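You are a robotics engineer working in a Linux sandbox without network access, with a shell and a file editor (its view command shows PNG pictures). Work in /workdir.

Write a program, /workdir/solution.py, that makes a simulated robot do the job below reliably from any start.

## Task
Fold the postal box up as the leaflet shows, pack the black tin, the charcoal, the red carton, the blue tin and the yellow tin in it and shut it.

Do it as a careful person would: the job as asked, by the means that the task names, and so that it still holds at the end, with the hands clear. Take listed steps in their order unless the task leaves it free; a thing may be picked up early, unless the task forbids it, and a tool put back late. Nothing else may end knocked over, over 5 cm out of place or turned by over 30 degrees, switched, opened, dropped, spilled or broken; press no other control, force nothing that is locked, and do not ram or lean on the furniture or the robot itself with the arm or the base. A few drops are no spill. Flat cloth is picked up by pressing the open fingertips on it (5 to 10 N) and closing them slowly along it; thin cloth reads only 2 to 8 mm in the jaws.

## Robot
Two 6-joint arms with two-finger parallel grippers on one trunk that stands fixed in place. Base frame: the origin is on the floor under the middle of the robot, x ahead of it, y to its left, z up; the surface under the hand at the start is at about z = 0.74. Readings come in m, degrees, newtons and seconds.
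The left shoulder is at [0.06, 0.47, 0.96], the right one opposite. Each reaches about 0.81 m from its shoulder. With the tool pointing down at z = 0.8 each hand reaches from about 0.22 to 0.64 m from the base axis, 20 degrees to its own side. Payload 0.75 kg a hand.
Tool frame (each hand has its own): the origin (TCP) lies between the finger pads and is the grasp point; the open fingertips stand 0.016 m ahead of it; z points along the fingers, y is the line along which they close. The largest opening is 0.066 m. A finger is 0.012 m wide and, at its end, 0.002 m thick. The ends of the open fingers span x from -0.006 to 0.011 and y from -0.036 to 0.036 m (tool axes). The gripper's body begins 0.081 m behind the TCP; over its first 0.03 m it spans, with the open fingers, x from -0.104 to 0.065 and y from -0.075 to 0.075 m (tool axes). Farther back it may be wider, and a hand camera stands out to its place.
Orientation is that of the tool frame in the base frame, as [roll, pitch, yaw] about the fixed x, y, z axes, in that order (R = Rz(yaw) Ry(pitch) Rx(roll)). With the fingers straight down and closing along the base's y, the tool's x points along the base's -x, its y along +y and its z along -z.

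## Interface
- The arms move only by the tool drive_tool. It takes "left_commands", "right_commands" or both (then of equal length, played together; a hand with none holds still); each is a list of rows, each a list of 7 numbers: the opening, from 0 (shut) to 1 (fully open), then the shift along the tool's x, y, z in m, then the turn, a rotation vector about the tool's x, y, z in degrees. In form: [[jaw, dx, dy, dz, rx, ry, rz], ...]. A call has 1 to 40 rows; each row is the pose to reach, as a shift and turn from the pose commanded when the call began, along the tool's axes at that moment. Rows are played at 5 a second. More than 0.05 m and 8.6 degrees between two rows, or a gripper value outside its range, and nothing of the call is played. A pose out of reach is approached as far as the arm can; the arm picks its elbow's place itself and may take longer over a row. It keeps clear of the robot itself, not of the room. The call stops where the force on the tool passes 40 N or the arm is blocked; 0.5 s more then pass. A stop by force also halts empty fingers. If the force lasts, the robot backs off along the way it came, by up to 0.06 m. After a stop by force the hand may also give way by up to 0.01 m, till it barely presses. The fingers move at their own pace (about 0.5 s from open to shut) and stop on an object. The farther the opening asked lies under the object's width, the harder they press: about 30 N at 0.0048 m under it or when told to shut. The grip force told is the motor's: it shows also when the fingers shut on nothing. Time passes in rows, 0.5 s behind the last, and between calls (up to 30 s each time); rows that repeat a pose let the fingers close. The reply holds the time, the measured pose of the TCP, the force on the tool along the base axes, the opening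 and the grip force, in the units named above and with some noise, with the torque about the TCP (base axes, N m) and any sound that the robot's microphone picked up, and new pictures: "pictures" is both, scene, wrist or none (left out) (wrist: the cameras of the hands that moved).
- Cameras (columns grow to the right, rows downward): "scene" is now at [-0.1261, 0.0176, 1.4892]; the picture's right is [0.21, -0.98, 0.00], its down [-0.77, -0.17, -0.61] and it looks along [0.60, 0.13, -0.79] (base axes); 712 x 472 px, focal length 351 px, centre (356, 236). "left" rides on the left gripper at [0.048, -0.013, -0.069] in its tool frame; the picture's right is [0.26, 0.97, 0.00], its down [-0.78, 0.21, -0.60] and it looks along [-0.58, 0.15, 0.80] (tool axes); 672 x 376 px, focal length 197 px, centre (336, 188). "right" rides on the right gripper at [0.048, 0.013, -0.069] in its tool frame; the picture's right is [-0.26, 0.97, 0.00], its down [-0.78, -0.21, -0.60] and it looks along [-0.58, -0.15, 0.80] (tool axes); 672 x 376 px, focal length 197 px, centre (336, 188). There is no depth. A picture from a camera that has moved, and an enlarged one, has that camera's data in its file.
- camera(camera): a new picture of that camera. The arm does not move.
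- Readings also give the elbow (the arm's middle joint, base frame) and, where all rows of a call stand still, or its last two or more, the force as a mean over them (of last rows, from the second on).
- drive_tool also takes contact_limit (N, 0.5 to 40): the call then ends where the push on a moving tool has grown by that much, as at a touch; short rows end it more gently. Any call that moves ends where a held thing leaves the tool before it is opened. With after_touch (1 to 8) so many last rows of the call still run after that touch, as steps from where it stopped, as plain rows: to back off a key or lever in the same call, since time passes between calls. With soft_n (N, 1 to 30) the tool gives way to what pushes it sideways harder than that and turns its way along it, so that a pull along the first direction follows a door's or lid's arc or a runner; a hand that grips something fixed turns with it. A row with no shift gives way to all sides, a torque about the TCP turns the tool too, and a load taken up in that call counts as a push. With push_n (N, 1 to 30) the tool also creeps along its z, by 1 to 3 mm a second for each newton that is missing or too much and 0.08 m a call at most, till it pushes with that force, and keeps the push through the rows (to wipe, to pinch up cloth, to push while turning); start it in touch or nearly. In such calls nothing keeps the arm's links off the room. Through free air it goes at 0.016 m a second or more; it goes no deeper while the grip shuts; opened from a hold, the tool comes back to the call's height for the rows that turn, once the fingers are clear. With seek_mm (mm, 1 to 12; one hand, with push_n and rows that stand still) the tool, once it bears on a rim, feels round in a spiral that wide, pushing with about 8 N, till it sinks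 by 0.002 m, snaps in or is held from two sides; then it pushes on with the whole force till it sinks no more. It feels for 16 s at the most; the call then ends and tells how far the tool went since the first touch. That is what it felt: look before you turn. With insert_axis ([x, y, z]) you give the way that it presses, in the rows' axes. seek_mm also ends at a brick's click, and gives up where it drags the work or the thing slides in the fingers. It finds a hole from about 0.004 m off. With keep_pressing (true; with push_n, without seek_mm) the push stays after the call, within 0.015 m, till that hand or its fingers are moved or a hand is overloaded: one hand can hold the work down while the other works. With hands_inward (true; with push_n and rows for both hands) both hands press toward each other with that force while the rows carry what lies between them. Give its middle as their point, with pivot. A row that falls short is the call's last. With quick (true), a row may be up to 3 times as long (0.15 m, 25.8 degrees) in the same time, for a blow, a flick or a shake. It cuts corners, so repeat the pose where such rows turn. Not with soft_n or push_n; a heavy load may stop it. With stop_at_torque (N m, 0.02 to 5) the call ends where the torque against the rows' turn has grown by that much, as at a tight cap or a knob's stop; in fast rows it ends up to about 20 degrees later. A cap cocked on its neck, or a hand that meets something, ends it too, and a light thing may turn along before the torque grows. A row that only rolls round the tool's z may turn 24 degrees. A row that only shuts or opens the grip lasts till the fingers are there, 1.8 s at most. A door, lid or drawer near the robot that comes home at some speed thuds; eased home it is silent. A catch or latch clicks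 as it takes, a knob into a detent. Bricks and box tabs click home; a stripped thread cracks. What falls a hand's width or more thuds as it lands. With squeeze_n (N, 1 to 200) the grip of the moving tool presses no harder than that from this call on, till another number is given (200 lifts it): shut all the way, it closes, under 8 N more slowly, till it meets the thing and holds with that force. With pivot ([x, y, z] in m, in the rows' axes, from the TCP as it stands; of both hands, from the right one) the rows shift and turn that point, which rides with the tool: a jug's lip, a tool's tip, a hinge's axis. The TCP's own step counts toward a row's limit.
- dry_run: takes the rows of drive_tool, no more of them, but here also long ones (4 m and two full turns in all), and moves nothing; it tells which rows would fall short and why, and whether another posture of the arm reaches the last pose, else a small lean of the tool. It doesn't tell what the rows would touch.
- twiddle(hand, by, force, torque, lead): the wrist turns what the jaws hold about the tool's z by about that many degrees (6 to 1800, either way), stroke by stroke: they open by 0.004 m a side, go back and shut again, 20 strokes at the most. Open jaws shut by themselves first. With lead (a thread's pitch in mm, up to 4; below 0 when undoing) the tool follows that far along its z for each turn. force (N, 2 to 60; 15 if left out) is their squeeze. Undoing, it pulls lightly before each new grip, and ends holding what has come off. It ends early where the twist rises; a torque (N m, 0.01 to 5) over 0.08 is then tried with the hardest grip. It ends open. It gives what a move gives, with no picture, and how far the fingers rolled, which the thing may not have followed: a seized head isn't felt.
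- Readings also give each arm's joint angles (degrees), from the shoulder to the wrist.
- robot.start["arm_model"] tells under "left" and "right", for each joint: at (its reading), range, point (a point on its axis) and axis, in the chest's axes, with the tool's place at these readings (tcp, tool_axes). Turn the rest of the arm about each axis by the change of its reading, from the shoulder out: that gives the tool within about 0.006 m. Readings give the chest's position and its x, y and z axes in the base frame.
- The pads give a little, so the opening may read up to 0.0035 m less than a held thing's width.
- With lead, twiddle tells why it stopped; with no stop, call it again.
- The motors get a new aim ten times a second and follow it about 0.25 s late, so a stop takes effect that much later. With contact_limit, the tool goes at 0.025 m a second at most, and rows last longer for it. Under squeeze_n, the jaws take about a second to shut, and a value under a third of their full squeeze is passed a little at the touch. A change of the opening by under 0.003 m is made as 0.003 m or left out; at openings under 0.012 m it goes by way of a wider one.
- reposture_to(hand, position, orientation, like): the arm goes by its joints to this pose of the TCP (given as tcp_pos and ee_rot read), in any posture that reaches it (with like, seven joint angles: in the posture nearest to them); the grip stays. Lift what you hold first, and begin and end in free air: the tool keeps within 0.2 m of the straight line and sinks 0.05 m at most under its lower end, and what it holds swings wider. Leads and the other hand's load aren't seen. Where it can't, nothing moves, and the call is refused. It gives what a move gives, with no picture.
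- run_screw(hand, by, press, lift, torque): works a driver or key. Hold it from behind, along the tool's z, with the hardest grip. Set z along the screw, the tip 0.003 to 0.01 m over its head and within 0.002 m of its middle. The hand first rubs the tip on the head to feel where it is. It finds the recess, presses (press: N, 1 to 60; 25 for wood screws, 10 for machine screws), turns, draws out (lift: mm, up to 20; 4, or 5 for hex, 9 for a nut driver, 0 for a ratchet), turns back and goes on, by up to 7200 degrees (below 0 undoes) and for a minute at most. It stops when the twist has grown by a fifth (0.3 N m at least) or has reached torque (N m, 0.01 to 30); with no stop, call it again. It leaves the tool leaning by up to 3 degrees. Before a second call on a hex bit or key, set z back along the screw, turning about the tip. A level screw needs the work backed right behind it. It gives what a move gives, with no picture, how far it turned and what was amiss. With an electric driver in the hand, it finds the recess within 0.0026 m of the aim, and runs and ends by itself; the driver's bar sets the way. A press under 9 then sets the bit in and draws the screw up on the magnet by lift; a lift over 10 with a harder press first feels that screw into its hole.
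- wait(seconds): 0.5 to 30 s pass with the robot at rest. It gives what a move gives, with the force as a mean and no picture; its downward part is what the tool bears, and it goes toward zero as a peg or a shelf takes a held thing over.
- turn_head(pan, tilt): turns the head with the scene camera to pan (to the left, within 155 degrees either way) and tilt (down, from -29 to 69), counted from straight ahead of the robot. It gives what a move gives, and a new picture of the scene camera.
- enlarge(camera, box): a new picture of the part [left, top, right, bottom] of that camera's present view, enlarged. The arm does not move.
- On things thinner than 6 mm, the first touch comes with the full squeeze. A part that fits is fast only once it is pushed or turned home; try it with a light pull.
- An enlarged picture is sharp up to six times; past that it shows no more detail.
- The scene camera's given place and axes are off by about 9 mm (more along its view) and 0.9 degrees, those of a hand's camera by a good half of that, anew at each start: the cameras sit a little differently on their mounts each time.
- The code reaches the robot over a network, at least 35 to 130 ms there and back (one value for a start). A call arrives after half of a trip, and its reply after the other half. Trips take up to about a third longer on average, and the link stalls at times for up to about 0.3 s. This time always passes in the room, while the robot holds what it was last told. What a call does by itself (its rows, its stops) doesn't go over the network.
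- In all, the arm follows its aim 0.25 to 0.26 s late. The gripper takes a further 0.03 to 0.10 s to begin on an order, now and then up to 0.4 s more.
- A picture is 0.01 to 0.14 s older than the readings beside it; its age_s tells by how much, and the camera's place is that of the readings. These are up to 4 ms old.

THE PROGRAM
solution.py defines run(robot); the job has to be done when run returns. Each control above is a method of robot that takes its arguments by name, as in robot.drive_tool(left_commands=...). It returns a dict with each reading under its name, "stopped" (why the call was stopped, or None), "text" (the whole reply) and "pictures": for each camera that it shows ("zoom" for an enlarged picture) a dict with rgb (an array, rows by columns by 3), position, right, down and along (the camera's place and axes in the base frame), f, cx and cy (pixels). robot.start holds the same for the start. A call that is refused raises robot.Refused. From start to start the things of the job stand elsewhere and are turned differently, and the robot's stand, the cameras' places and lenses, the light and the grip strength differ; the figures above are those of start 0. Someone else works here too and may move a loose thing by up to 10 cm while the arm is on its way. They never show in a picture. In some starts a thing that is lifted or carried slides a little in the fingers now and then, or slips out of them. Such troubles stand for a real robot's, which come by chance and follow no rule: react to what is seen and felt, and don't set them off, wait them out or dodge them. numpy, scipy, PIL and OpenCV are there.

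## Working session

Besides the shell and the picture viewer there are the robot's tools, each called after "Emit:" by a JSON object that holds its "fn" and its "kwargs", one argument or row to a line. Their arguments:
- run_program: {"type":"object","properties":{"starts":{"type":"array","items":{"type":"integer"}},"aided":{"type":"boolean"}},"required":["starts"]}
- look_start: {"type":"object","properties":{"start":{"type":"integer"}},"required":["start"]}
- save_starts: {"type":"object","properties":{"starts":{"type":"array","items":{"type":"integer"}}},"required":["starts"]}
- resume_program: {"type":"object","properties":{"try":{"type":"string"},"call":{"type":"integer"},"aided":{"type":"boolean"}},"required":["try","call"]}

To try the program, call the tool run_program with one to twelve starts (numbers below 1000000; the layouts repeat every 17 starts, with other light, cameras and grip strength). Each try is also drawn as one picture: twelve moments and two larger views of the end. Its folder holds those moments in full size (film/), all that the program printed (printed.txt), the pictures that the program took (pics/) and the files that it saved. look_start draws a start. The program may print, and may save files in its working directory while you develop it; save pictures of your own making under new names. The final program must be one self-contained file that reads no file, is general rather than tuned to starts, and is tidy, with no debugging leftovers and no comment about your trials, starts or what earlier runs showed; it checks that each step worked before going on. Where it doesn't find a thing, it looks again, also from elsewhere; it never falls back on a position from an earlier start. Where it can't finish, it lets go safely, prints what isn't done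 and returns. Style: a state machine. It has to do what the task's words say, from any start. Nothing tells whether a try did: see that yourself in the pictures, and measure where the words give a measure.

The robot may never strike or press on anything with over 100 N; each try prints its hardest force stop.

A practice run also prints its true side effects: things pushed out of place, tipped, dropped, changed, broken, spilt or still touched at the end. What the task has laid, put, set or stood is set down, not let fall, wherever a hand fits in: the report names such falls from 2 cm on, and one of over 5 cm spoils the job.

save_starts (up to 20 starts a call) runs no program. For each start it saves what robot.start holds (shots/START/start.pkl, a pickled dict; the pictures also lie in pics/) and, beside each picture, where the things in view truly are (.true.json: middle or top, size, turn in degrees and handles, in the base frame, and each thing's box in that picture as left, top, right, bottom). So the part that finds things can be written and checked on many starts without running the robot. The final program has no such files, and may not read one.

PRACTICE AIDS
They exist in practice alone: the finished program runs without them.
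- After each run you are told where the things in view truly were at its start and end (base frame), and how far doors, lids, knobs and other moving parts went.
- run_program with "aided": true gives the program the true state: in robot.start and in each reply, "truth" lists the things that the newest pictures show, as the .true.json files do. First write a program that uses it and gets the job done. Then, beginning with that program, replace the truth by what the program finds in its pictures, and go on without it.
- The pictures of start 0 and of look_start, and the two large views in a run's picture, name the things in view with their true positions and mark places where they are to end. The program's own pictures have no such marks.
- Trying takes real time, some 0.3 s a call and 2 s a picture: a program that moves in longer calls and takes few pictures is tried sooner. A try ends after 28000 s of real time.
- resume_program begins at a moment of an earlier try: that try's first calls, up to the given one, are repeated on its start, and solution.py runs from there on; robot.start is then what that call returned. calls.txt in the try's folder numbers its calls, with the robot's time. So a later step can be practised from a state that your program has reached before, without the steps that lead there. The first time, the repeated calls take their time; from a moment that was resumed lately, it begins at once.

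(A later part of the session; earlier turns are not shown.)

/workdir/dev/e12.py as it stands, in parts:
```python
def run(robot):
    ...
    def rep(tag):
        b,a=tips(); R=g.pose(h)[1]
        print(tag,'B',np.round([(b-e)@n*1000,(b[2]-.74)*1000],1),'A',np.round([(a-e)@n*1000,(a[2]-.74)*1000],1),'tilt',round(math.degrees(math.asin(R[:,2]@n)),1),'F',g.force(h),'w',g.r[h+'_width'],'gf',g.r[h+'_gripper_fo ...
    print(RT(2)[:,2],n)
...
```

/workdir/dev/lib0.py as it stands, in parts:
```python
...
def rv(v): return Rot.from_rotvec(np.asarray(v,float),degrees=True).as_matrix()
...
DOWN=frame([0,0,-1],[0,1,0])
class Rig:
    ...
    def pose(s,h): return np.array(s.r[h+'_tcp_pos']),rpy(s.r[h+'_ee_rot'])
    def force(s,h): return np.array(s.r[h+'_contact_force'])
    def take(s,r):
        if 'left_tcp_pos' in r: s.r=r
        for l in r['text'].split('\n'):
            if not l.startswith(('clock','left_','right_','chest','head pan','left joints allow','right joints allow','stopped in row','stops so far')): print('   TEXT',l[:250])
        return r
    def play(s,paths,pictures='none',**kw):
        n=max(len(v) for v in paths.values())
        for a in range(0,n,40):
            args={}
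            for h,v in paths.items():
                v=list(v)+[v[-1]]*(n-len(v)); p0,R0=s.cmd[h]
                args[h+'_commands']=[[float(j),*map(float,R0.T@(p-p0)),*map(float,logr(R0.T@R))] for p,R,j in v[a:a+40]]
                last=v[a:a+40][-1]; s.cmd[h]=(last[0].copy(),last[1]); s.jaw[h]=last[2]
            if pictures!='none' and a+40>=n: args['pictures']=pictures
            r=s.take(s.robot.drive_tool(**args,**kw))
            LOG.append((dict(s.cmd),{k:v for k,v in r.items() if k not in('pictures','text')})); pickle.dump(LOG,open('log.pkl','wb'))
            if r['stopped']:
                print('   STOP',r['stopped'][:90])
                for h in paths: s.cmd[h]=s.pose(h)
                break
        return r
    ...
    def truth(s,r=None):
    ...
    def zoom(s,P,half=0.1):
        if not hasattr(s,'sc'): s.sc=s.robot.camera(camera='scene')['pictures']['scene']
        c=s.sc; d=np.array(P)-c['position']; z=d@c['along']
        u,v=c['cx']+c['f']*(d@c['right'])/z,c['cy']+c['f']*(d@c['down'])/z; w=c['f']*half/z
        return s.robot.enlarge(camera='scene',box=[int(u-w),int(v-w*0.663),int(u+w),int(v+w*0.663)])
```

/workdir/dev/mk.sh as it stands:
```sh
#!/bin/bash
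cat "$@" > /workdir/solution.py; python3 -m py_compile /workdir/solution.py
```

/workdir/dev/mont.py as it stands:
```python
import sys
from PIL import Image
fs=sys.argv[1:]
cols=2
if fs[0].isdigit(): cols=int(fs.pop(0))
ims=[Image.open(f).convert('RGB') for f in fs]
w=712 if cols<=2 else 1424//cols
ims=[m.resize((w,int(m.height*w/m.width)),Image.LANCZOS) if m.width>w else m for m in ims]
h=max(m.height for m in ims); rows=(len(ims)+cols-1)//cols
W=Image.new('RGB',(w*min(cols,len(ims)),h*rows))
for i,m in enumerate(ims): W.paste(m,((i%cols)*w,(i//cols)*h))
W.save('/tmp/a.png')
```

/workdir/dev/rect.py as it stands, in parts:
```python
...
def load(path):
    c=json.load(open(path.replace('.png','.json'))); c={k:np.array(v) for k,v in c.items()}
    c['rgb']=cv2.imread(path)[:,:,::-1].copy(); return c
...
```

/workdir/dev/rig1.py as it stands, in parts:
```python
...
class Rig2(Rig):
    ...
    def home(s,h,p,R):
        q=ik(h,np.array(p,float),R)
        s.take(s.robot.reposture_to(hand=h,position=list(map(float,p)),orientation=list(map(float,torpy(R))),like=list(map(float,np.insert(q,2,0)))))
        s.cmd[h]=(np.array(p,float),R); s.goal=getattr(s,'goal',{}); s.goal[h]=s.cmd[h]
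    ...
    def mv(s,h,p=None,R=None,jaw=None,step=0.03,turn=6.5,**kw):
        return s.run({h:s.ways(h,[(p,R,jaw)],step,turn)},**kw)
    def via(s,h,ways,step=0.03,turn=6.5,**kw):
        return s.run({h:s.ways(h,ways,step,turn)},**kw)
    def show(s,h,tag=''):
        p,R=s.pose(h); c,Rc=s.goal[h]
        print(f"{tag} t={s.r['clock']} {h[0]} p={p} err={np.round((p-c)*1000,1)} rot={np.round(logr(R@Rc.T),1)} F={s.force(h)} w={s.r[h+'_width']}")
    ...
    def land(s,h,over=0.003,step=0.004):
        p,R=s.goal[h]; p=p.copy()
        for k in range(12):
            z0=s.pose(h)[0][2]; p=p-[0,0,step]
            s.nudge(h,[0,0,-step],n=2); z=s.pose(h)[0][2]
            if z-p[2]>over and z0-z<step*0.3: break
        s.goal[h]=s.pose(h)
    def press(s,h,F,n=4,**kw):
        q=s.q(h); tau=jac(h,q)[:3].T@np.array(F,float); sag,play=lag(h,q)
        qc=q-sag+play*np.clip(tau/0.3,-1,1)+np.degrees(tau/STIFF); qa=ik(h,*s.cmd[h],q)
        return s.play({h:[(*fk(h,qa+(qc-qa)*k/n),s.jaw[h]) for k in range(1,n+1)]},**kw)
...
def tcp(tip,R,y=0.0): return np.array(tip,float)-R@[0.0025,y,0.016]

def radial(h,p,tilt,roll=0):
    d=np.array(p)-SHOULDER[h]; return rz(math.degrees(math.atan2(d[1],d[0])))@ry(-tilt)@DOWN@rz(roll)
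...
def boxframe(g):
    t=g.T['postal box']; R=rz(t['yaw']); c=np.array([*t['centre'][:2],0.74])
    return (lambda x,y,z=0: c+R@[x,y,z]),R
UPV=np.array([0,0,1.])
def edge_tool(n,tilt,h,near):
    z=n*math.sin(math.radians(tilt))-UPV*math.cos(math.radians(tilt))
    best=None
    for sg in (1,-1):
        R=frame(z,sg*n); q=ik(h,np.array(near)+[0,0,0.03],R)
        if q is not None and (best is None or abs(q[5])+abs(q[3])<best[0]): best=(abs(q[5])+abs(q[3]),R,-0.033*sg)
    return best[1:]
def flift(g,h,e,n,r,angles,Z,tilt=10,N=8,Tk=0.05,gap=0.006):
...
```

```bash
cd /workdir; cat > dev/e13.py <<'EOF'
def run(robot):
    g=Rig2(robot); h='right'
    r=g.take(robot.turn_head(pan=-12,tilt=55)); g.sc=c=r['pictures']['scene']
    g.home('left',[0.40,0.2,0.95],DOWN); g.home('right',[0.33,-0.45,0.95],DOWN)
    RL=radial('left',[0.44,-0.04,0],40)
    g.mv('left',tcp([0.44,-0.04,0.79],RL),RL,0)
    g.mv('left',tcp([0.44,-0.04,0.752],RL),step=0.01)
    g.land('left',0.001); g.press('left',[0,0,-15])
    Z=lambda: g.truth(g.zoom([0.38,-0.17,0.78],0.17))
    Z(); B,RB=boxframe(g); n=-RB[:,1]
    q,R=flift(g,h,B(0.117,0.1324),n,0.054,(30,60),Z,N=10,Tk=0.1,gap=0.005)
    at=lambda r,a:(q-n*r*math.cos(math.radians(a))+UPV*r*math.sin(math.radians(a)),None,None)
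    g.via(h,[at(0.066,40),at(0.062,10)],step=0.01)
    for A in (90,122):
        g.via(h,[at(0.046,a) for a in range(15,A,10)]+[at(0.046,A)],step=0.01); g.show(h,A); Z()
        g.via(h,[at(0.046,a) for a in range(A,A-60,-15)],step=0.01); Z()
        if A==90: g.via(h,[at(0.062,20)],step=0.01)
    g.mv(h,g.pose(h)[0]+[0,0,0.07],jaw=1)
    g.mv('left',g.pose('left')[0]+[0,0,0.03]); g.mv('left',g.pose('left')[0]+[-0.05,0.15,0.1])
    Z(); B,RB=boxframe(g); n=-RB[:,0]; ax=np.cross(UPV,n)
    R0,sy=edge_tool(n,0,h,B(0.12,0.078)); P=B(0.1195,0.078,0.028); H=B(0.0965,0.078,0.0015)
    g.home(h,P+[0,0,0.07]-R0@[0.0025,0,0],R0); g.mv(h,P-R0@[0.0025,0,0],step=0.02); p=g.goal[h][0]
    g.run({h:[(p,R0,0.3)]*5},squeeze_n=30); g.show(h,'grip'); Z()
    def rot(a): Q=rv(ax*a); return (H+Q@(p-H),Q@R0,0.3)
    a0=0
    for a in (10,20,30,40,48):
        r=g.run({h:[rot((a0+a)/2),rot(a)]}); a0=a; g.show(h,a); print(g.r[h+'_wrist_torque'],g.r[h+'_gripper_force']); Z()
        if r['stopped']: return
    g.run({h:[rot(a) for a in (42,36,30,24)]}); Z()
    g.mv(h,jaw=1); g.mv(h,g.goal[h][0]-g.goal[h][1][:,2]*0.08); Z()
EOF
dev/mk.sh dev/lib0.py dev/kin.py dev/rig1.py dev/e13.py
```

```text
(no output)
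```

Emit:
{"fn": "run_program", "kwargs": {
  "starts": [2],
  "aided": true
}}

```text
start 2: the program ran to its end; ended at 60 s after 59 calls; force stops 0; side effects: none; picture: runs/023_start2/film.png
truly, at the start (base frame, m): postal box middle [0.443, -0.089, 0.741], turned -180.0 degrees; black tin middle [0.576, 0.196, 0.758], turned -84.0 degrees; postal box inside top [0.443, -0.091, 0.743], turned -180.0 degrees; charcoal middle [0.501, 0.197, 0.758], turned -91.0 degrees; red carton middle [0.436, 0.198, 0.757], turned -98.0 degrees; blue tin middle [0.371, 0.235, 0.758], turned -91.0 degrees; yellow tin middle [0.34, 0.165, 0.758], turned -91.0 degrees; picture ledge middle [0.505, 0.322, 0.748], turned 0.0 degrees; order board middle [0.456, 0.198, 0.744], turned -91.0 degrees; top rail middle [0.35, 0.4, 0.746], turned -90.0 degrees; easel upright middle [0.506, 0.413, 0.749], turned -90.0 degrees; easel foot middle [0.5, 0.47, 0.766], turned -90.0 degrees; postal box right side middle [0.323, -0.09, 0.741], turned to 0.0 degrees (shut 90.0, open 0.0); postal box right front ear middle [0.322, 0.017, 0.741], turned to -0.0 degrees (shut 90.0, open 0.0); postal box inner wall middle [0.442, 0.071, 0.741], turned to 0.0 degrees (shut 90.0, open 0.0); postal box right back ear middle [0.324, -0.195, 0.741], turned to 0.0 degrees (shut 90.0, open 0.0)
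truly, at the end (base frame, m): postal box middle [0.446, -0.085, 0.741], turned 179.0 degrees; black tin middle [0.576, 0.196, 0.758], turned -84.0 degrees; postal box inside top [0.446, -0.087, 0.743], turned 179.0 degrees; charcoal middle [0.501, 0.197, 0.758], turned -91.0 degrees; red carton middle [0.436, 0.198, 0.757], turned -98.0 degrees; blue tin middle [0.371, 0.235, 0.758], turned -91.0 degrees; yellow tin middle [0.34, 0.165, 0.758], turned -91.0 degrees; postal box right back ear middle [0.334, -0.175, 0.772], turned to 59.3 degrees (shut 90.0, open 0.0); postal box right side middle [0.327, -0.083, 0.75], turned to 20.8 degrees (shut 90.0, open 0.0); postal box back wall middle [0.444, -0.191, 0.742], turned to 0.0 degrees (shut 90.0, open 0.0); postal box inner wall middle [0.45, 0.075, 0.742], turned to -0.0 degrees (shut 90.0, open 0.0); postal box right lid wing middle [0.331, -0.292, 0.742], turned to 0.0 degrees (shut 90.0, open 0.0); postal box wall top middle [0.449, 0.048, 0.742], turned to -0.0 degrees (shut 90.0, open 0.0); postal box right front ear middle [0.33, 0.025, 0.75], turned to 0.1 degrees (shut 90.0, open 0.0); order board middle [0.456, 0.198, 0.744], turned -91.0 degrees; postal box lid middle [0.442, -0.291, 0.742], turned to -0.0 degrees (shut 90.0, open 0.0)
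truly, parts that move: postal box right side turns from 90 (shut) to 0 (open) degrees: 0 at the start, 0 to 47.7 on the way, 20.8 at the end; postal box right front ear turns from 90 (shut) to 0 (open) degrees: -0 at the start, -0 to 0.1 on the way, 0.1 at the end; postal box inner wall turns from 90 (shut) to 0 (open) degrees: 0 at the start, 0 to 0 on the way, -0 at the end; postal box right back ear turns from 90 (shut) to 0 (open) degrees: 0 at the start, 0 to 117.6 on the way, 59.3 at the end; postal box wall top turns from 90 (shut) to 0 (open) degrees: -0 at the start, -0 to -0 on the way, -0 at the end; postal box front wall turns from 90 (shut) to 0 (open) degrees: -0 at the start, -0 to 0.1 on the way, 0.1 at the end; postal box lid flap turns from 90 (shut) to 0 (open) degrees: 0 at the start, 0 to 0 on the way, 0 at the end; postal box right lid wing turns from 90 (shut) to 0 (open) degrees: 0 at the start, 0 to 0 on the way, 0 at the end
.5 -11.5  -2.2] w=0.0478
   truth: box [0.443, -0.088, 0.741] yaw 180.0 tilt 0, right back ear=29.3
60 t=25.4 r p=[ 0.3275 -0.1699  0.8083] err=[-2.3  2.9  0.6] rot=[ 0.3  0.4 -0.2] F=[-0.8 -4.1 -2.3] w=0.0468
   truth: box [0.443, -0.088, 0.741] yaw 180.0 tilt 0, right back ear=59.1
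   truth: box [0.443, -0.088, 0.741] yaw 180.0 tilt 0, right back ear=26.3, right side=1.2
90 t=31.8 r p=[ 0.33   -0.1476  0.8048] err=[ 0.2 -1.8 -2.1] rot=[-0.5  0.4 -0.1] F=[-6.1 -6.8  1.8] w=0.0465
   truth: box [0.443, -0.088, 0.741] yaw 180.0 tilt 0, right back ear=82.8, right side=0.8
   truth: box [0.443, -0.088, 0.741] yaw 180.0 tilt 0, right back ear=49.5
122 t=38.4 r p=[ 0.3294 -0.1223  0.7994] err=[-0.4 -0.9 -0.5] rot=[-0.4  0.1  0.2] F=[-5.3 -8.   1.5] w=0.0465
   truth: box [0.443, -0.088, 0.741] yaw 180.0 tilt 0, right back ear=117.6
   truth: box [0.443, -0.088, 0.741] yaw 180.0 tilt 0, right back ear=75.6
   truth: box [0.44, -0.084, 0.742] yaw -180.0 tilt 0, right back ear=59.1
grip t=49.7 r p=[ 0.3217 -0.1598  0.7675] err=[ 1.2 -0.3 -0.5] rot=[ 0.1 -0.2 -0. ] F=[ 2.  -0.8 11.6] w=0.0413
   truth: box [0.446, -0.084, 0.741] yaw 180.0 tilt 0, right back ear=58.5
10 t=50.9 r p=[ 0.325  -0.1585  0.7712] err=[-0.5  1.  -0.4] rot=[-0.1 -0.   0.3] F=[-7.2 -5.4  3.5] w=0.0413
[0.13, -0.36, 0.07] 33.6
   truth: box [0.443, -0.082, 0.741] yaw 180.0 tilt 0, right back ear=58.8, right side=10.5
20 t=52.0 r p=[ 0.3305 -0.1588  0.7754] err=[-0.5  0.7  1.1] rot=[ 0.2 -0.5  0.4] F=[-7.9 -6.   3.4] w=0.0413
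[0.12, -0.44, 0.08] 33.2
   truth: box [0.443, -0.082, 0.742] yaw 180.0 tilt 1, right back ear=58.8, right side=19.7
30 t=53.1 r p=[ 0.3362 -0.1586  0.7765] err=[-0.6  0.9  0.6] rot=[ 0.3 -0.5  0.5] F=[-8.  -5.7  3.8] w=0.0413
[0.09, -0.41, 0.11] 33.3
   truth: box [0.443, -0.083, 0.742] yaw 180.0 tilt 0, right back ear=59.1, right side=29.9
40 t=54.2 r p=[ 0.3426 -0.1587  0.777 ] err=[-0.3  0.8  0.4] rot=[ 0.4 -0.3  0.5] F=[-10.1  -6.1   4.1] w=0.0413
[0.14, -0.4, 0.09] 32.4
   truth: box [0.444, -0.084, 0.742] yaw 179.0 tilt 1, right back ear=59.5, right side=40.0
48 t=55.3 r p=[ 0.3469 -0.1587  0.7767] err=[-0.9  0.8  0.4] rot=[ 0.5 -0.5  0.3] F=[-10.8  -7.    5.1] w=0.0413
[0.14, -0.44, 0.06] 32.8
   truth: box [0.444, -0.085, 0.743] yaw 179.0 tilt 1, right back ear=59.9, right side=47.7
   truth: box [0.446, -0.085, 0.741] yaw 179.0 tilt 0, right back ear=59.5, right side=24.3
   truth: box [0.446, -0.085, 0.741] yaw 179.0 tilt 0, right back ear=59.3, right side=20.8
```

```bash
cd /workdir
cat > dev/e14.py <<'EOF'
def run(robot):
    g=Rig2(robot); h='right'
    r=g.take(robot.turn_head(pan=-12,tilt=55)); g.sc=c=r['pictures']['scene']
    g.home('left',[0.40,0.2,0.95],DOWN); g.home('right',[0.33,-0.45,0.95],DOWN)
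    RL=radial('left',[0.44,-0.04,0],40)
    g.mv('left',tcp([0.44,-0.04,0.79],RL),RL,0)
    g.mv('left',tcp([0.44,-0.04,0.752],RL),step=0.01)
    g.land('left',0.001); g.press('left',[0,0,-15])
    Z=lambda: g.truth(g.zoom([0.38,-0.17,0.78],0.17))
    Z(); B,RB=boxframe(g); n=-RB[:,1]
    q,R=flift(g,h,B(0.117,0.1324),n,0.054,(60,),Z,N=10,Tk=0.1,gap=0.005)
    at=lambda r,a:(q-n*r*math.cos(math.radians(a))+UPV*r*math.sin(math.radians(a)),None,None)
    g.via(h,[at(0.066,40),at(0.062,10)],step=0.01)
    for A,wait in ((100,0),(100,20),(100,0),(135,0),(160,0),(176,0),(176,10)):
        up=[at(0.046,a) for a in range(15,A,10)]+[at(0.046,A)]
        g.via(h,up,step=0.015); print('A',A,wait,g.force(h)); Z()
        if wait: g.take(robot.wait(seconds=wait)); Z()
        g.via(h,[at(0.046,a) for a in range(A,95,-15)]+[at(0.046,a) for a in (80,60,40,15)],step=0.015,jaw=1) if 0 else g.via(h,[(at(0.046,a)[0],None,1) for a in list(range(A,95,-15))+[80,60,40]]+[at(0.05,20)],step=0.015); Z()
        g.mv(h,jaw=0.7)
    g.take(robot.wait(seconds=30)); Z()
EOF
dev/mk.sh dev/lib0.py dev/kin.py dev/rig1.py dev/e14.py
```

```text
(no output)
```

Emit:
{"fn": "run_program", "kwargs": {
  "starts": [2],
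  "aided": true
}}

```text
start 2: the program ran to its end; ended at 144 s after 66 calls; force stops 0; side effects: post box is still touched; post box right back ear is still touched; picture: runs/024_start2/film.png
truly, at the start (base frame, m): postal box middle [0.443, -0.089, 0.741], turned -180.0 degrees; black tin middle [0.576, 0.196, 0.758], turned -84.0 degrees; postal box inside top [0.443, -0.091, 0.743], turned -180.0 degrees; charcoal middle [0.501, 0.197, 0.758], turned -91.0 degrees; red carton middle [0.436, 0.198, 0.757], turned -98.0 degrees; blue tin middle [0.371, 0.235, 0.758], turned -91.0 degrees; yellow tin middle [0.34, 0.165, 0.758], turned -91.0 degrees; picture ledge middle [0.505, 0.322, 0.748], turned 0.0 degrees; order board middle [0.456, 0.198, 0.744], turned -91.0 degrees; top rail middle [0.35, 0.4, 0.746], turned -90.0 degrees; easel upright middle [0.506, 0.413, 0.749], turned -90.0 degrees; easel foot middle [0.5, 0.47, 0.766], turned -90.0 degrees; postal box right side middle [0.323, -0.09, 0.741], turned to 0.0 degrees (shut 90.0, open 0.0); postal box right front ear middle [0.322, 0.017, 0.741], turned to -0.0 degrees (shut 90.0, open 0.0); postal box inner wall middle [0.442, 0.071, 0.741], turned to 0.0 degrees (shut 90.0, open 0.0); postal box right back ear middle [0.324, -0.195, 0.741], turned to 0.0 degrees (shut 90.0, open 0.0)
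truly, at the end (base frame, m): postal box middle [0.442, -0.087, 0.741], turned 180.0 degrees; black tin middle [0.576, 0.196, 0.758], turned -84.0 degrees; postal box inside top [0.442, -0.089, 0.743], turned 180.0 degrees; charcoal middle [0.501, 0.197, 0.758], turned -91.0 degrees; red carton middle [0.436, 0.198, 0.757], turned -98.0 degrees; blue tin middle [0.371, 0.235, 0.758], turned -91.0 degrees; yellow tin middle [0.34, 0.165, 0.758], turned -91.0 degrees; postal box right back ear middle [0.321, -0.176, 0.766], turned to 65.0 degrees (shut 90.0, open 0.0); postal box front wall middle [0.443, 0.019, 0.742], turned to 0.0 degrees (shut 90.0, open 0.0); postal box wall top middle [0.443, 0.046, 0.742], turned to -0.0 degrees (shut 90.0, open 0.0); postal box right lid wing middle [0.33, -0.296, 0.742], turned to 0.0 degrees (shut 90.0, open 0.0); postal box inner wall middle [0.444, 0.073, 0.742], turned to -0.0 degrees (shut 90.0, open 0.0); postal box right side middle [0.322, -0.086, 0.741], turned to 0.0 degrees (shut 90.0, open 0.0); postal box back wall middle [0.441, -0.193, 0.742], turned to 0.0 degrees (shut 90.0, open 0.0); postal box right front ear middle [0.323, 0.021, 0.742], turned to 0.0 degrees (shut 90.0, open 0.0); postal box left front ear middle [0.564, 0.019, 0.742], turned to 0.0 degrees (shut 90.0, open 0.0)
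truly, parts that move: postal box right side turns from 90 (shut) to 0 (open) degrees: 0 at the start, 0 to 1.2 on the way, 0 at the end; postal box right front ear turns from 90 (shut) to 0 (open) degrees: -0 at the start, -0 to -0 on the way, 0 at the end; postal box inner wall turns from 90 (shut) to 0 (open) degrees: 0 at the start, 0 to 0 on the way, -0 at the end; postal box right back ear turns from 90 (shut) to 0 (open) degrees: 0 at the start, 0 to 172 on the way, 65 at the end; postal box wall top turns from 90 (shut) to 0 (open) degrees: -0 at the start, -0 to -0 on the way, -0 at the end; postal box front wall turns from 90 (shut) to 0 (open) degrees: -0 at the start, -0 to -0 on the way, 0 at the end; postal box lid flap turns from 90 (shut) to 0 (open) degrees: 0 at the start, 0 to 0 on the way, 0 at the end; postal box right lid wing turns from 90 (shut) to 0 (open) degrees: 0 at the start, 0 to 0 on the way, 0 at the end
   truth: box [0.444, -0.09, 0.741] yaw -180.0 tilt 0
 t=22.2 r p=[ 0.3295 -0.2001  0.7607] err=[-0.4 -3.  -0.1] rot=[-0.2  0.2 -0.2] F=[ 2.7 -0.7 -0.3] w=0.0458
60 t=25.0 r p=[ 0.3269 -0.1704  0.8078] err=[-2.6  2.7  0.3] rot=[ 0.4  0.5 -0.5] F=[-1.1 -5.8 -0.9] w=0.0463
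   truth: box [0.443, -0.088, 0.741] yaw 180.0 tilt 0, right back ear=58.4
   truth: box [0.443, -0.088, 0.741] yaw 180.0 tilt 0, right back ear=25.8, right side=1.2
A 100 0 [-5.1 -7.8  1.9]
   truth: box [0.443, -0.088, 0.741] yaw 180.0 tilt 0, right back ear=93.1
   truth: box [0.443, -0.088, 0.741] yaw 180.0 tilt 0, right back ear=44.3
A 100 20 [-6.  -8.5  2.3]
   truth: box [0.443, -0.088, 0.741] yaw 180.0 tilt 0, right back ear=92.7
   truth: box [0.442, -0.088, 0.741] yaw 180.0 tilt 0, right back ear=94.9
   truth: box [0.442, -0.088, 0.741] yaw 180.0 tilt 0, right back ear=55.1
A 100 0 [-6.4 -6.6  1.3]
   truth: box [0.442, -0.088, 0.741] yaw 180.0 tilt 0, right back ear=93.0
   truth: box [0.442, -0.088, 0.741] yaw 180.0 tilt 0, right back ear=55.1
A 135 0 [-4.9 -6.8  3.5]
   truth: box [0.442, -0.088, 0.741] yaw 180.0 tilt 0, right back ear=132.7
   truth: box [0.442, -0.088, 0.741] yaw 180.0 tilt 0, right back ear=65.6
A 160 0 [-4.7 -5.8  4.3]
   truth: box [0.442, -0.088, 0.741] yaw 180.0 tilt 0, right back ear=160.5
   truth: box [0.442, -0.088, 0.741] yaw 180.0 tilt 0, right back ear=82.3
A 176 0 [ -9.7 -13.9  15.4]
   truth: box [0.442, -0.088, 0.741] yaw 180.0 tilt 0, right back ear=172.0
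   truth: box [0.442, -0.088, 0.741] yaw 180.0 tilt 0, right back ear=90.7
A 176 10 [ -7.6 -12.1  13.3]
   truth: box [0.442, -0.088, 0.741] yaw 180.0 tilt 0, right back ear=172.0
   truth: box [0.442, -0.087, 0.741] yaw 180.0 tilt 0, right back ear=172.0
   truth: box [0.442, -0.087, 0.741] yaw 180.0 tilt 0, right back ear=90.4
   truth: box [0.442, -0.087, 0.741] yaw 180.0 tilt 0, right back ear=65.0
```

```bash
cd /workdir; python3 - <<'EOF'
s=open('dev/e14.py').read()
i=s.index("    for A,wait in")
s=s[:i]+'''    for A,wait in ((120,0),(120,3),(120,6),(120,12),(120,30),(120,60),(120,90),(160,0),(160,10)):
        up=[(at(0.046,a)[0],None,1) for a in list(range(45 if wait or A>120 else 15,A,12))+[A]]
        g.via(h,[(p+n*0.01,R_,j) for p,R_,j in up],step=0.02); print('A',A,wait); Z()
        while wait>0: g.take(robot.wait(seconds=min(30,wait))); wait-=30
        g.via(h,[(at(0.046,a)[0]+n*0.01,None,1) for a in list(range(A,55,-15))+[52]],step=0.02); Z()
    g.take(robot.wait(seconds=30)); Z()
    g.take(robot.wait(seconds=30)); Z()
'''
open('dev/e14.py','w').write(s)
EOF
dev/mk.sh dev/lib0.py dev/kin.py dev/rig1.py dev/e14.py
```

```text
(no output)
```

Emit:
{"fn": "run_program", "kwargs": {
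  "starts": [2],
  "aided": true
}}

```text
start 2: the program ran to its end; ended at 348 s after 75 calls; force stops 0; side effects: post box is still touched; picture: runs/025_start2/film.png
truly, at the start (base frame, m): postal box middle [0.443, -0.089, 0.741], turned -180.0 degrees; black tin middle [0.576, 0.196, 0.758], turned -84.0 degrees; postal box inside top [0.443, -0.091, 0.743], turned -180.0 degrees; charcoal middle [0.501, 0.197, 0.758], turned -91.0 degrees; red carton middle [0.436, 0.198, 0.757], turned -98.0 degrees; blue tin middle [0.371, 0.235, 0.758], turned -91.0 degrees; yellow tin middle [0.34, 0.165, 0.758], turned -91.0 degrees; picture ledge middle [0.505, 0.322, 0.748], turned 0.0 degrees; order board middle [0.456, 0.198, 0.744], turned -91.0 degrees; top rail middle [0.35, 0.4, 0.746], turned -90.0 degrees; easel upright middle [0.506, 0.413, 0.749], turned -90.0 degrees; easel foot middle [0.5, 0.47, 0.766], turned -90.0 degrees; postal box right side middle [0.323, -0.09, 0.741], turned to 0.0 degrees (shut 90.0, open 0.0); postal box right front ear middle [0.322, 0.017, 0.741], turned to -0.0 degrees (shut 90.0, open 0.0); postal box inner wall middle [0.442, 0.071, 0.741], turned to 0.0 degrees (shut 90.0, open 0.0); postal box right back ear middle [0.324, -0.195, 0.741], turned to 0.0 degrees (shut 90.0, open 0.0)
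truly, at the end (base frame, m): postal box middle [0.442, -0.087, 0.741], turned 180.0 degrees; black tin middle [0.576, 0.196, 0.758], turned -84.0 degrees; postal box inside top [0.442, -0.089, 0.743], turned 180.0 degrees; charcoal middle [0.501, 0.197, 0.758], turned -91.0 degrees; red carton middle [0.436, 0.198, 0.757], turned -98.0 degrees; blue tin middle [0.371, 0.235, 0.758], turned -91.0 degrees; yellow tin middle [0.34, 0.165, 0.758], turned -91.0 degrees; postal box right back ear middle [0.322, -0.162, 0.768], turned to 96.0 degrees (shut 90.0, open 0.0); postal box front wall middle [0.443, 0.019, 0.742], turned to 0.1 degrees (shut 90.0, open 0.0); postal box wall top middle [0.443, 0.046, 0.742], turned to -0.0 degrees (shut 90.0, open 0.0); postal box right side middle [0.322, -0.087, 0.741], turned to 0.0 degrees (shut 90.0, open 0.0); postal box inner wall middle [0.443, 0.073, 0.742], turned to -0.0 degrees (shut 90.0, open 0.0); postal box right front ear middle [0.322, 0.021, 0.742], turned to 0.0 degrees (shut 90.0, open 0.0); postal box back wall middle [0.442, -0.193, 0.741], turned to 0.0 degrees (shut 90.0, open 0.0); postal box left front ear middle [0.563, 0.02, 0.742], turned to 0.0 degrees (shut 90.0, open 0.0); postal box left side middle [0.563, -0.088, 0.742], turned to 0.0 degrees (shut 90.0, open 0.0)
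truly, parts that move: postal box right side turns from 90 (shut) to 0 (open) degrees: 0 at the start, 0 to 0.1 on the way, 0 at the end; postal box right front ear turns from 90 (shut) to 0 (open) degrees: -0 at the start, -0 to 0.1 on the way, 0 at the end; postal box inner wall turns from 90 (shut) to 0 (open) degrees: 0 at the start, 0 to 0 on the way, -0 at the end; postal box right back ear turns from 90 (shut) to 0 (open) degrees: 0 at the start, 0 to 160.9 on the way, 96 at the end; postal box wall top turns from 90 (shut) to 0 (open) degrees: -0 at the start, -0 to -0 on the way, -0 at the end; postal box front wall turns from 90 (shut) to 0 (open) degrees: -0 at the start, -0 to 0.1 on the way, 0.1 at the end; postal box lid flap turns from 90 (shut) to 0 (open) degrees: 0 at the start, 0 to 0 on the way, 0 at the end; postal box right lid wing turns from 90 (shut) to 0 (open) degrees: 0 at the start, 0 to 0 on the way, 0 at the end
   truth: box [0.444, -0.09, 0.741] yaw -180.0 tilt 0
 t=22.3 r p=[ 0.3298 -0.1998  0.7609] err=[-1.  -2.6 -0.3] rot=[-0.6  0.3  0. ] F=[3.7 0.8 1.2] w=0.0465
60 t=24.9 r p=[ 0.3278 -0.1704  0.8084] err=[-2.   2.4  0.7] rot=[ 0.5  0.3 -0.3] F=[-0.3 -6.1 -1. ] w=0.0471
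   truth: box [0.443, -0.088, 0.741] yaw 180.0 tilt 0, right back ear=58.5
   truth: box [0.443, -0.088, 0.741] yaw 180.0 tilt 0, right back ear=25.7
A 120 0
   truth: box [0.443, -0.088, 0.741] yaw 180.0 tilt 0, right back ear=115.3
   truth: box [0.443, -0.088, 0.741] yaw 180.0 tilt 0, right back ear=58.0
A 120 3
   truth: box [0.443, -0.088, 0.741] yaw 180.0 tilt 0, right back ear=116.8
   truth: box [0.443, -0.088, 0.741] yaw 180.0 tilt 0, right back ear=67.0
A 120 6
   truth: box [0.443, -0.088, 0.741] yaw 180.0 tilt 0, right back ear=116.5
   truth: box [0.443, -0.088, 0.741] yaw 180.0 tilt 0, right back ear=68.5
A 120 12
   truth: box [0.443, -0.088, 0.741] yaw 180.0 tilt 0, right back ear=115.3
   truth: box [0.443, -0.088, 0.741] yaw 180.0 tilt 0, right back ear=68.5
A 120 30
   truth: box [0.443, -0.088, 0.741] yaw 180.0 tilt 0, right back ear=116.4
   truth: box [0.442, -0.088, 0.741] yaw 180.0 tilt 0, right back ear=70.4
A 120 60
   truth: box [0.442, -0.088, 0.741] yaw 180.0 tilt 0, right back ear=115.9
   truth: box [0.442, -0.087, 0.741] yaw 180.0 tilt 0, right back ear=70.6
A 120 90
   truth: box [0.442, -0.087, 0.741] yaw 180.0 tilt 0, right back ear=114.9
   truth: box [0.442, -0.087, 0.741] yaw 180.0 tilt 0, right back ear=70.6
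A 160 0
   truth: box [0.442, -0.087, 0.741] yaw 180.0 tilt 0, right back ear=160.9
   truth: box [0.442, -0.087, 0.741] yaw 180.0 tilt 0, right back ear=83.5
A 160 10
   truth: box [0.442, -0.087, 0.741] yaw 180.0 tilt 0, right back ear=160.1
   truth: box [0.442, -0.087, 0.741] yaw 180.0 tilt 0, right back ear=96.1
   truth: box [0.442, -0.087, 0.741] yaw 180.0 tilt 0, right back ear=96.1
   truth: box [0.442, -0.087, 0.741] yaw 180.0 tilt 0, right back ear=96.0
```

```bash
cd /workdir
tail -3 runs/023_start2/calls.txt | cut -c1-200
cat > dev/e15.py <<'EOF'
def run(robot):
    g=Rig2(robot); h='right'
    g.home(h,[0.36,-0.2,0.92],DOWN)
    Z=lambda: g.truth(g.zoom([0.36,-0.13,0.78],0.17))
    Z(); B,RB=boxframe(g); n=-RB[:,0]
    R=DOWN
    g.mv(h,tcp(B(0.135,-0.02,0.06),R),R,0)
    for z in (0.04,0.03,0.024,0.018,0.014,0.010,0.006,0.002,-0.003,-0.008,-0.014):
        g.mv(h,tcp(B(0.135,-0.02,z),R),step=0.004); p=g.pose(h)[0]
        print(z,round(p[2]-0.7555,4),g.force(h),end=' '); Z()
    g.take(robot.wait(seconds=6))
    g.mv(h,tcp(B(0.135,-0.02,0.08),R)); Z()
    B,RB=boxframe(g); n=-RB[:,1]; H=B(0.12,0.078,0.003); R=edge_tool(n,0,h,H)[0]
    at=lambda r,a:(tcp(H-n*r*math.cos(math.radians(a))+UPV*r*math.sin(math.radians(a)),R),R,None)
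    g.via(h,[at(0.09,90),at(0.044,88)]); 
    for A,w in ((30,0),(2,0),(2,8)):
        g.via(h,[at(0.044,a) for a in list(range(70,A,-12))+[A]],step=0.01); print(A,g.force(h),end=' '); Z()
        if w: g.take(robot.wait(seconds=w))
        g.via(h,[at(0.044,a) for a in list(range(A,80,15))+[80]],step=0.01); Z()
EOF
dev/mk.sh dev/lib0.py dev/kin.py dev/rig1.py dev/e15.py
```

```text
57 58.2 s drive_tool
58 59.4 s drive_tool
59 59.5 s enlarge
```

Emit:
{"fn": "resume_program", "kwargs": {
  "try": "023_start2",
  "call": 59,
  "aided": true
}}

```text
start 2: the program ran to its end; ended at 110 s after 43 calls; force stops 0; side effects: none; picture: runs/026_start2/film.png
truly, at the start (base frame, m): postal box middle [0.443, -0.089, 0.741], turned -180.0 degrees; black tin middle [0.576, 0.196, 0.758], turned -84.0 degrees; postal box inside top [0.443, -0.091, 0.743], turned -180.0 degrees; charcoal middle [0.501, 0.197, 0.758], turned -91.0 degrees; red carton middle [0.436, 0.198, 0.757], turned -98.0 degrees; blue tin middle [0.371, 0.235, 0.758], turned -91.0 degrees; yellow tin middle [0.34, 0.165, 0.758], turned -91.0 degrees; picture ledge middle [0.505, 0.322, 0.748], turned 0.0 degrees; order board middle [0.456, 0.198, 0.744], turned -91.0 degrees; top rail middle [0.35, 0.4, 0.746], turned -90.0 degrees; easel upright middle [0.506, 0.413, 0.749], turned -90.0 degrees; easel foot middle [0.5, 0.47, 0.766], turned -90.0 degrees; postal box right side middle [0.323, -0.09, 0.741], turned to 0.0 degrees (shut 90.0, open 0.0); postal box right front ear middle [0.322, 0.017, 0.741], turned to -0.0 degrees (shut 90.0, open 0.0); postal box inner wall middle [0.442, 0.071, 0.741], turned to 0.0 degrees (shut 90.0, open 0.0); postal box right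 back ear middle [0.324, -0.195, 0.741], turned to 0.0 degrees (shut 90.0, open 0.0)
truly, at the end (base frame, m): postal box middle [0.439, -0.084, 0.741], turned -176.0 degrees; black tin middle [0.576, 0.196, 0.758], turned -84.0 degrees; postal box inside top [0.439, -0.086, 0.743], turned -176.0 degrees; charcoal middle [0.501, 0.197, 0.758], turned -91.0 degrees; red carton middle [0.436, 0.198, 0.757], turned -98.0 degrees; blue tin middle [0.371, 0.235, 0.758], turned -91.0 degrees; yellow tin middle [0.34, 0.165, 0.758], turned -91.0 degrees; postal box right back ear middle [0.328, -0.196, 0.755], turned to 17.1 degrees (shut 90.0, open 0.0); postal box right side middle [0.319, -0.092, 0.747], turned to 13.6 degrees (shut 90.0, open 0.0); postal box back wall middle [0.446, -0.19, 0.741], turned to 0.0 degrees (shut 90.0, open 0.0); postal box right lid wing middle [0.343, -0.301, 0.742], turned to 0.8 degrees (shut 90.0, open 0.0); postal box inner wall middle [0.428, 0.075, 0.742], turned to -0.0 degrees (shut 90.0, open 0.0); postal box wall top middle [0.43, 0.049, 0.742], turned to -0.0 degrees (shut 90.0, open 0.0); postal box lid middle [0.453, -0.29, 0.741], turned to -0.0 degrees (shut 90.0, open 0.0); order board middle [0.456, 0.198, 0.744], turned -91.0 degrees; postal box front wall middle [0.432, 0.021, 0.742], turned to 0.2 degrees (shut 90.0, open 0.0)
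truly, parts that move: postal box right side turns from 90 (shut) to 0 (open) degrees: 0 at the start, 0 to 47.7 on the way, 13.6 at the end; postal box right front ear turns from 90 (shut) to 0 (open) degrees: -0 at the start, -0 to 0.2 on the way, 0.2 at the end; postal box inner wall turns from 90 (shut) to 0 (open) degrees: 0 at the start, 0 to 0 on the way, -0 at the end; postal box right back ear turns from 90 (shut) to 0 (open) degrees: 0 at the start, -0.4 to 117.6 on the way, 17.1 at the end; postal box wall top turns from 90 (shut) to 0 (open) degrees: -0 at the start, -0 to -0 on the way, -0 at the end; postal box front wall turns from 90 (shut) to 0 (open) degrees: -0 at the start, -0 to 0.3 on the way, 0.2 at the end; postal box lid flap turns from 90 (shut) to 0 (open) degrees: 0 at the start, 0 to 0 on the way, 0 at the end; postal box right lid wing turns from 90 (shut) to 0 (open) degrees: 0 at the start, 0 to 0.8 on the way, 0.8 at the end
   truth: box [0.446, -0.085, 0.741] yaw 179.0 tilt 0, right back ear=59.3
0.04 0.0397 [1.1 1.  3.4]    truth: box [0.446, -0.085, 0.741] yaw 179.0 tilt 0, right side=20.8, right back ear=59.3
0.03 0.0293 [-4.3 -6.3  3.2]    truth: box [0.446, -0.085, 0.741] yaw 179.0 tilt 0, right side=20.8, right back ear=59.3
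0.024 0.0231 [-1.5 -2.7  3. ]    truth: box [0.446, -0.085, 0.741] yaw 179.0 tilt 0, right side=20.8, right back ear=59.3
0.018 0.0189 [0.7 1.1 4. ]    truth: box [0.446, -0.085, 0.741] yaw 179.0 tilt 0, right side=20.8, right back ear=59.3
0.014 0.0139 [-0.1  0.2  4.9]    truth: box [0.446, -0.085, 0.741] yaw 179.0 tilt 0, right side=15.2, right back ear=59.3
0.01 0.0106 [1.5 2.7 4.4]    truth: box [0.446, -0.085, 0.742] yaw 179.0 tilt 0, right side=10.9, right back ear=59.3
0.006 0.0075 [-4.6 -8.1  5.4]    truth: box [0.447, -0.086, 0.743] yaw 179.0 tilt 1, right side=7.5, right back ear=59.2
0.002 0.0036 [ 0.  -0.1  4.3]    truth: box [0.447, -0.085, 0.75] yaw 179.0 tilt 5, right side=6.6, right back ear=59.2, back wall=1.6, right lid wing=0.6
-0.003 0.0023 [-2.9 -4.1 12.5]    truth: box [0.447, -0.085, 0.752] yaw 179.0 tilt 6, right side=6.0, right back ear=59.2, back wall=1.9, right lid wing=0.7
-0.008 0.0023 [-10.3 -14.9  19. ]    truth: box [0.448, -0.084, 0.751] yaw 178.0 tilt 6, right side=5.8, right back ear=59.2, back wall=1.8, right lid wing=0.8
-0.014 0.002 [ -7.1 -11.5  30.6]    truth: box [0.448, -0.084, 0.751] yaw 178.0 tilt 6, right side=5.7, right back ear=59.2, back wall=1.8, right lid wing=0.8
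   truth: box [0.446, -0.084, 0.742] yaw 180.0 tilt 0, right side=13.9, right back ear=59.2, right lid wing=0.8
30 [0.7 1.8 4.8]    truth: box [0.446, -0.085, 0.741] yaw 180.0 tilt 0, right back ear=19.7, right lid wing=0.8, right side=14.0
   truth: box [0.446, -0.085, 0.741] yaw -180.0 tilt 0, right back ear=41.7, right side=14.0, right lid wing=0.8
2 [0.  1.7 6.8]    truth: box [0.446, -0.086, 0.745] yaw -179.0 tilt 2, right lid wing=0.8, right side=6.5
   truth: box [0.441, -0.084, 0.741] yaw -177.0 tilt 0, right back ear=20.6, right side=13.6, right lid wing=0.8
2 [0.2 2.4 6. ]    truth: box [0.442, -0.085, 0.743] yaw -177.0 tilt 1, right lid wing=0.8, right side=7.2
   truth: box [0.439, -0.084, 0.741] yaw -176.0 tilt 0, right back ear=17.1, right side=13.6, right lid wing=0.8
```

```bash
cd /workdir
python3 - <<'EOF'
import json,glob,numpy as np
for s in range(17):
    T={}
    for f in glob.glob(f'shots/{s}/pics/*.true.json'):
        d=json.load(open(f)); d=d['things'] if isinstance(d,dict) else d
        for t in d: T[t['name']]=t
    b=T['postal box']; o=T.get('order board')
    psi=(b['yaw']%360)-180
    g=lambda n:(np.round(T[n]['centre'][:2],2).tolist() if n in T else None)
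    print(s,'box',b['centre'][:2],round(psi),'board',o and (o['centre'][:2],o['yaw']),[g(n) for n in('black tin','yellow tin','blue tin')],[ (n,g(n)) for n in T if 'leaflet' in n or 'shirt' in n or 'rag' in n])
EOF
python3 dev/mont.py 4 $(for s in 1 3 4 5 6 7 8 9 10 11 12 13 14 15 16 2; do echo shots/$s/pics/000_scene.png; done)
```

```text
0 box [0.397, -0.122] -27 board ([0.398, 0.15], -86.0) [[0.52, 0.16], [0.29, 0.11], [0.31, 0.18]] []
1 box [0.39, -0.136] -3 board None [[0.52, 0.19], [0.29, 0.15], [0.32, 0.22]] []
2 box [0.443, -0.089] 0 board ([0.456, 0.198], -91.0) [[0.58, 0.2], [0.34, 0.16], [0.37, 0.24]] []
3 box [0.441, -0.193] 30 board ([0.426, 0.135], -91.0) [[0.55, 0.13], [0.31, 0.1], [0.34, 0.17]] []
4 box [0.424, -0.18] 10 board None [[0.57, 0.11], [0.34, 0.06], [0.36, 0.14]] []
5 box [0.385, -0.185] -8 board ([0.41, 0.083], -88.0) [[0.53, 0.09], [0.3, 0.04], [0.32, 0.12]] []
6 box [0.453, -0.114] 2 board ([0.424, 0.146], -89.0) [[0.54, 0.15], [0.31, 0.11], [0.34, 0.18]] []
7 box [0.452, -0.181] -18 board ([0.43, 0.133], -85.0) [[0.55, 0.14], [0.32, 0.09], [0.34, 0.16]] []
8 box [0.499, -0.282] 22 board None [[0.6, 0.06], [0.36, 0.02], [0.39, 0.09]] []
9 box [0.359, -0.235] -19 board None [[0.53, 0.05], [0.3, -0.0], [0.32, 0.07]] []
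10 box [0.38, -0.167] 4 board None [[0.52, 0.12], [0.28, 0.12], [0.32, 0.19]] []
11 box [0.351, -0.198] -26 board ([0.397, 0.1], -88.0) [[0.52, 0.1], [0.28, 0.06], [0.31, 0.13]] []
12 box [0.404, -0.151] -2 board ([0.455, 0.143], -83.0) [[0.57, 0.16], [0.34, 0.1], [0.37, 0.17]] []
13 box [0.405, -0.183] 24 board None [[0.55, 0.14], [0.32, 0.1], [0.35, 0.17]] []
14 box [0.42, -0.142] 12 board ([0.424, 0.134], -92.0) [[0.54, 0.13], [0.31, 0.1], [0.34, 0.17]] []
15 box [0.428, -0.114] -1 board ([0.431, 0.142], -92.0) [[0.55, 0.14], [0.32, 0.11], [0.35, 0.18]] []
16 box [0.405, -0.167] 22 board ([0.433, 0.146], -96.0) [[0.55, 0.13], [0.32, 0.12], [0.35, 0.19]] []
```

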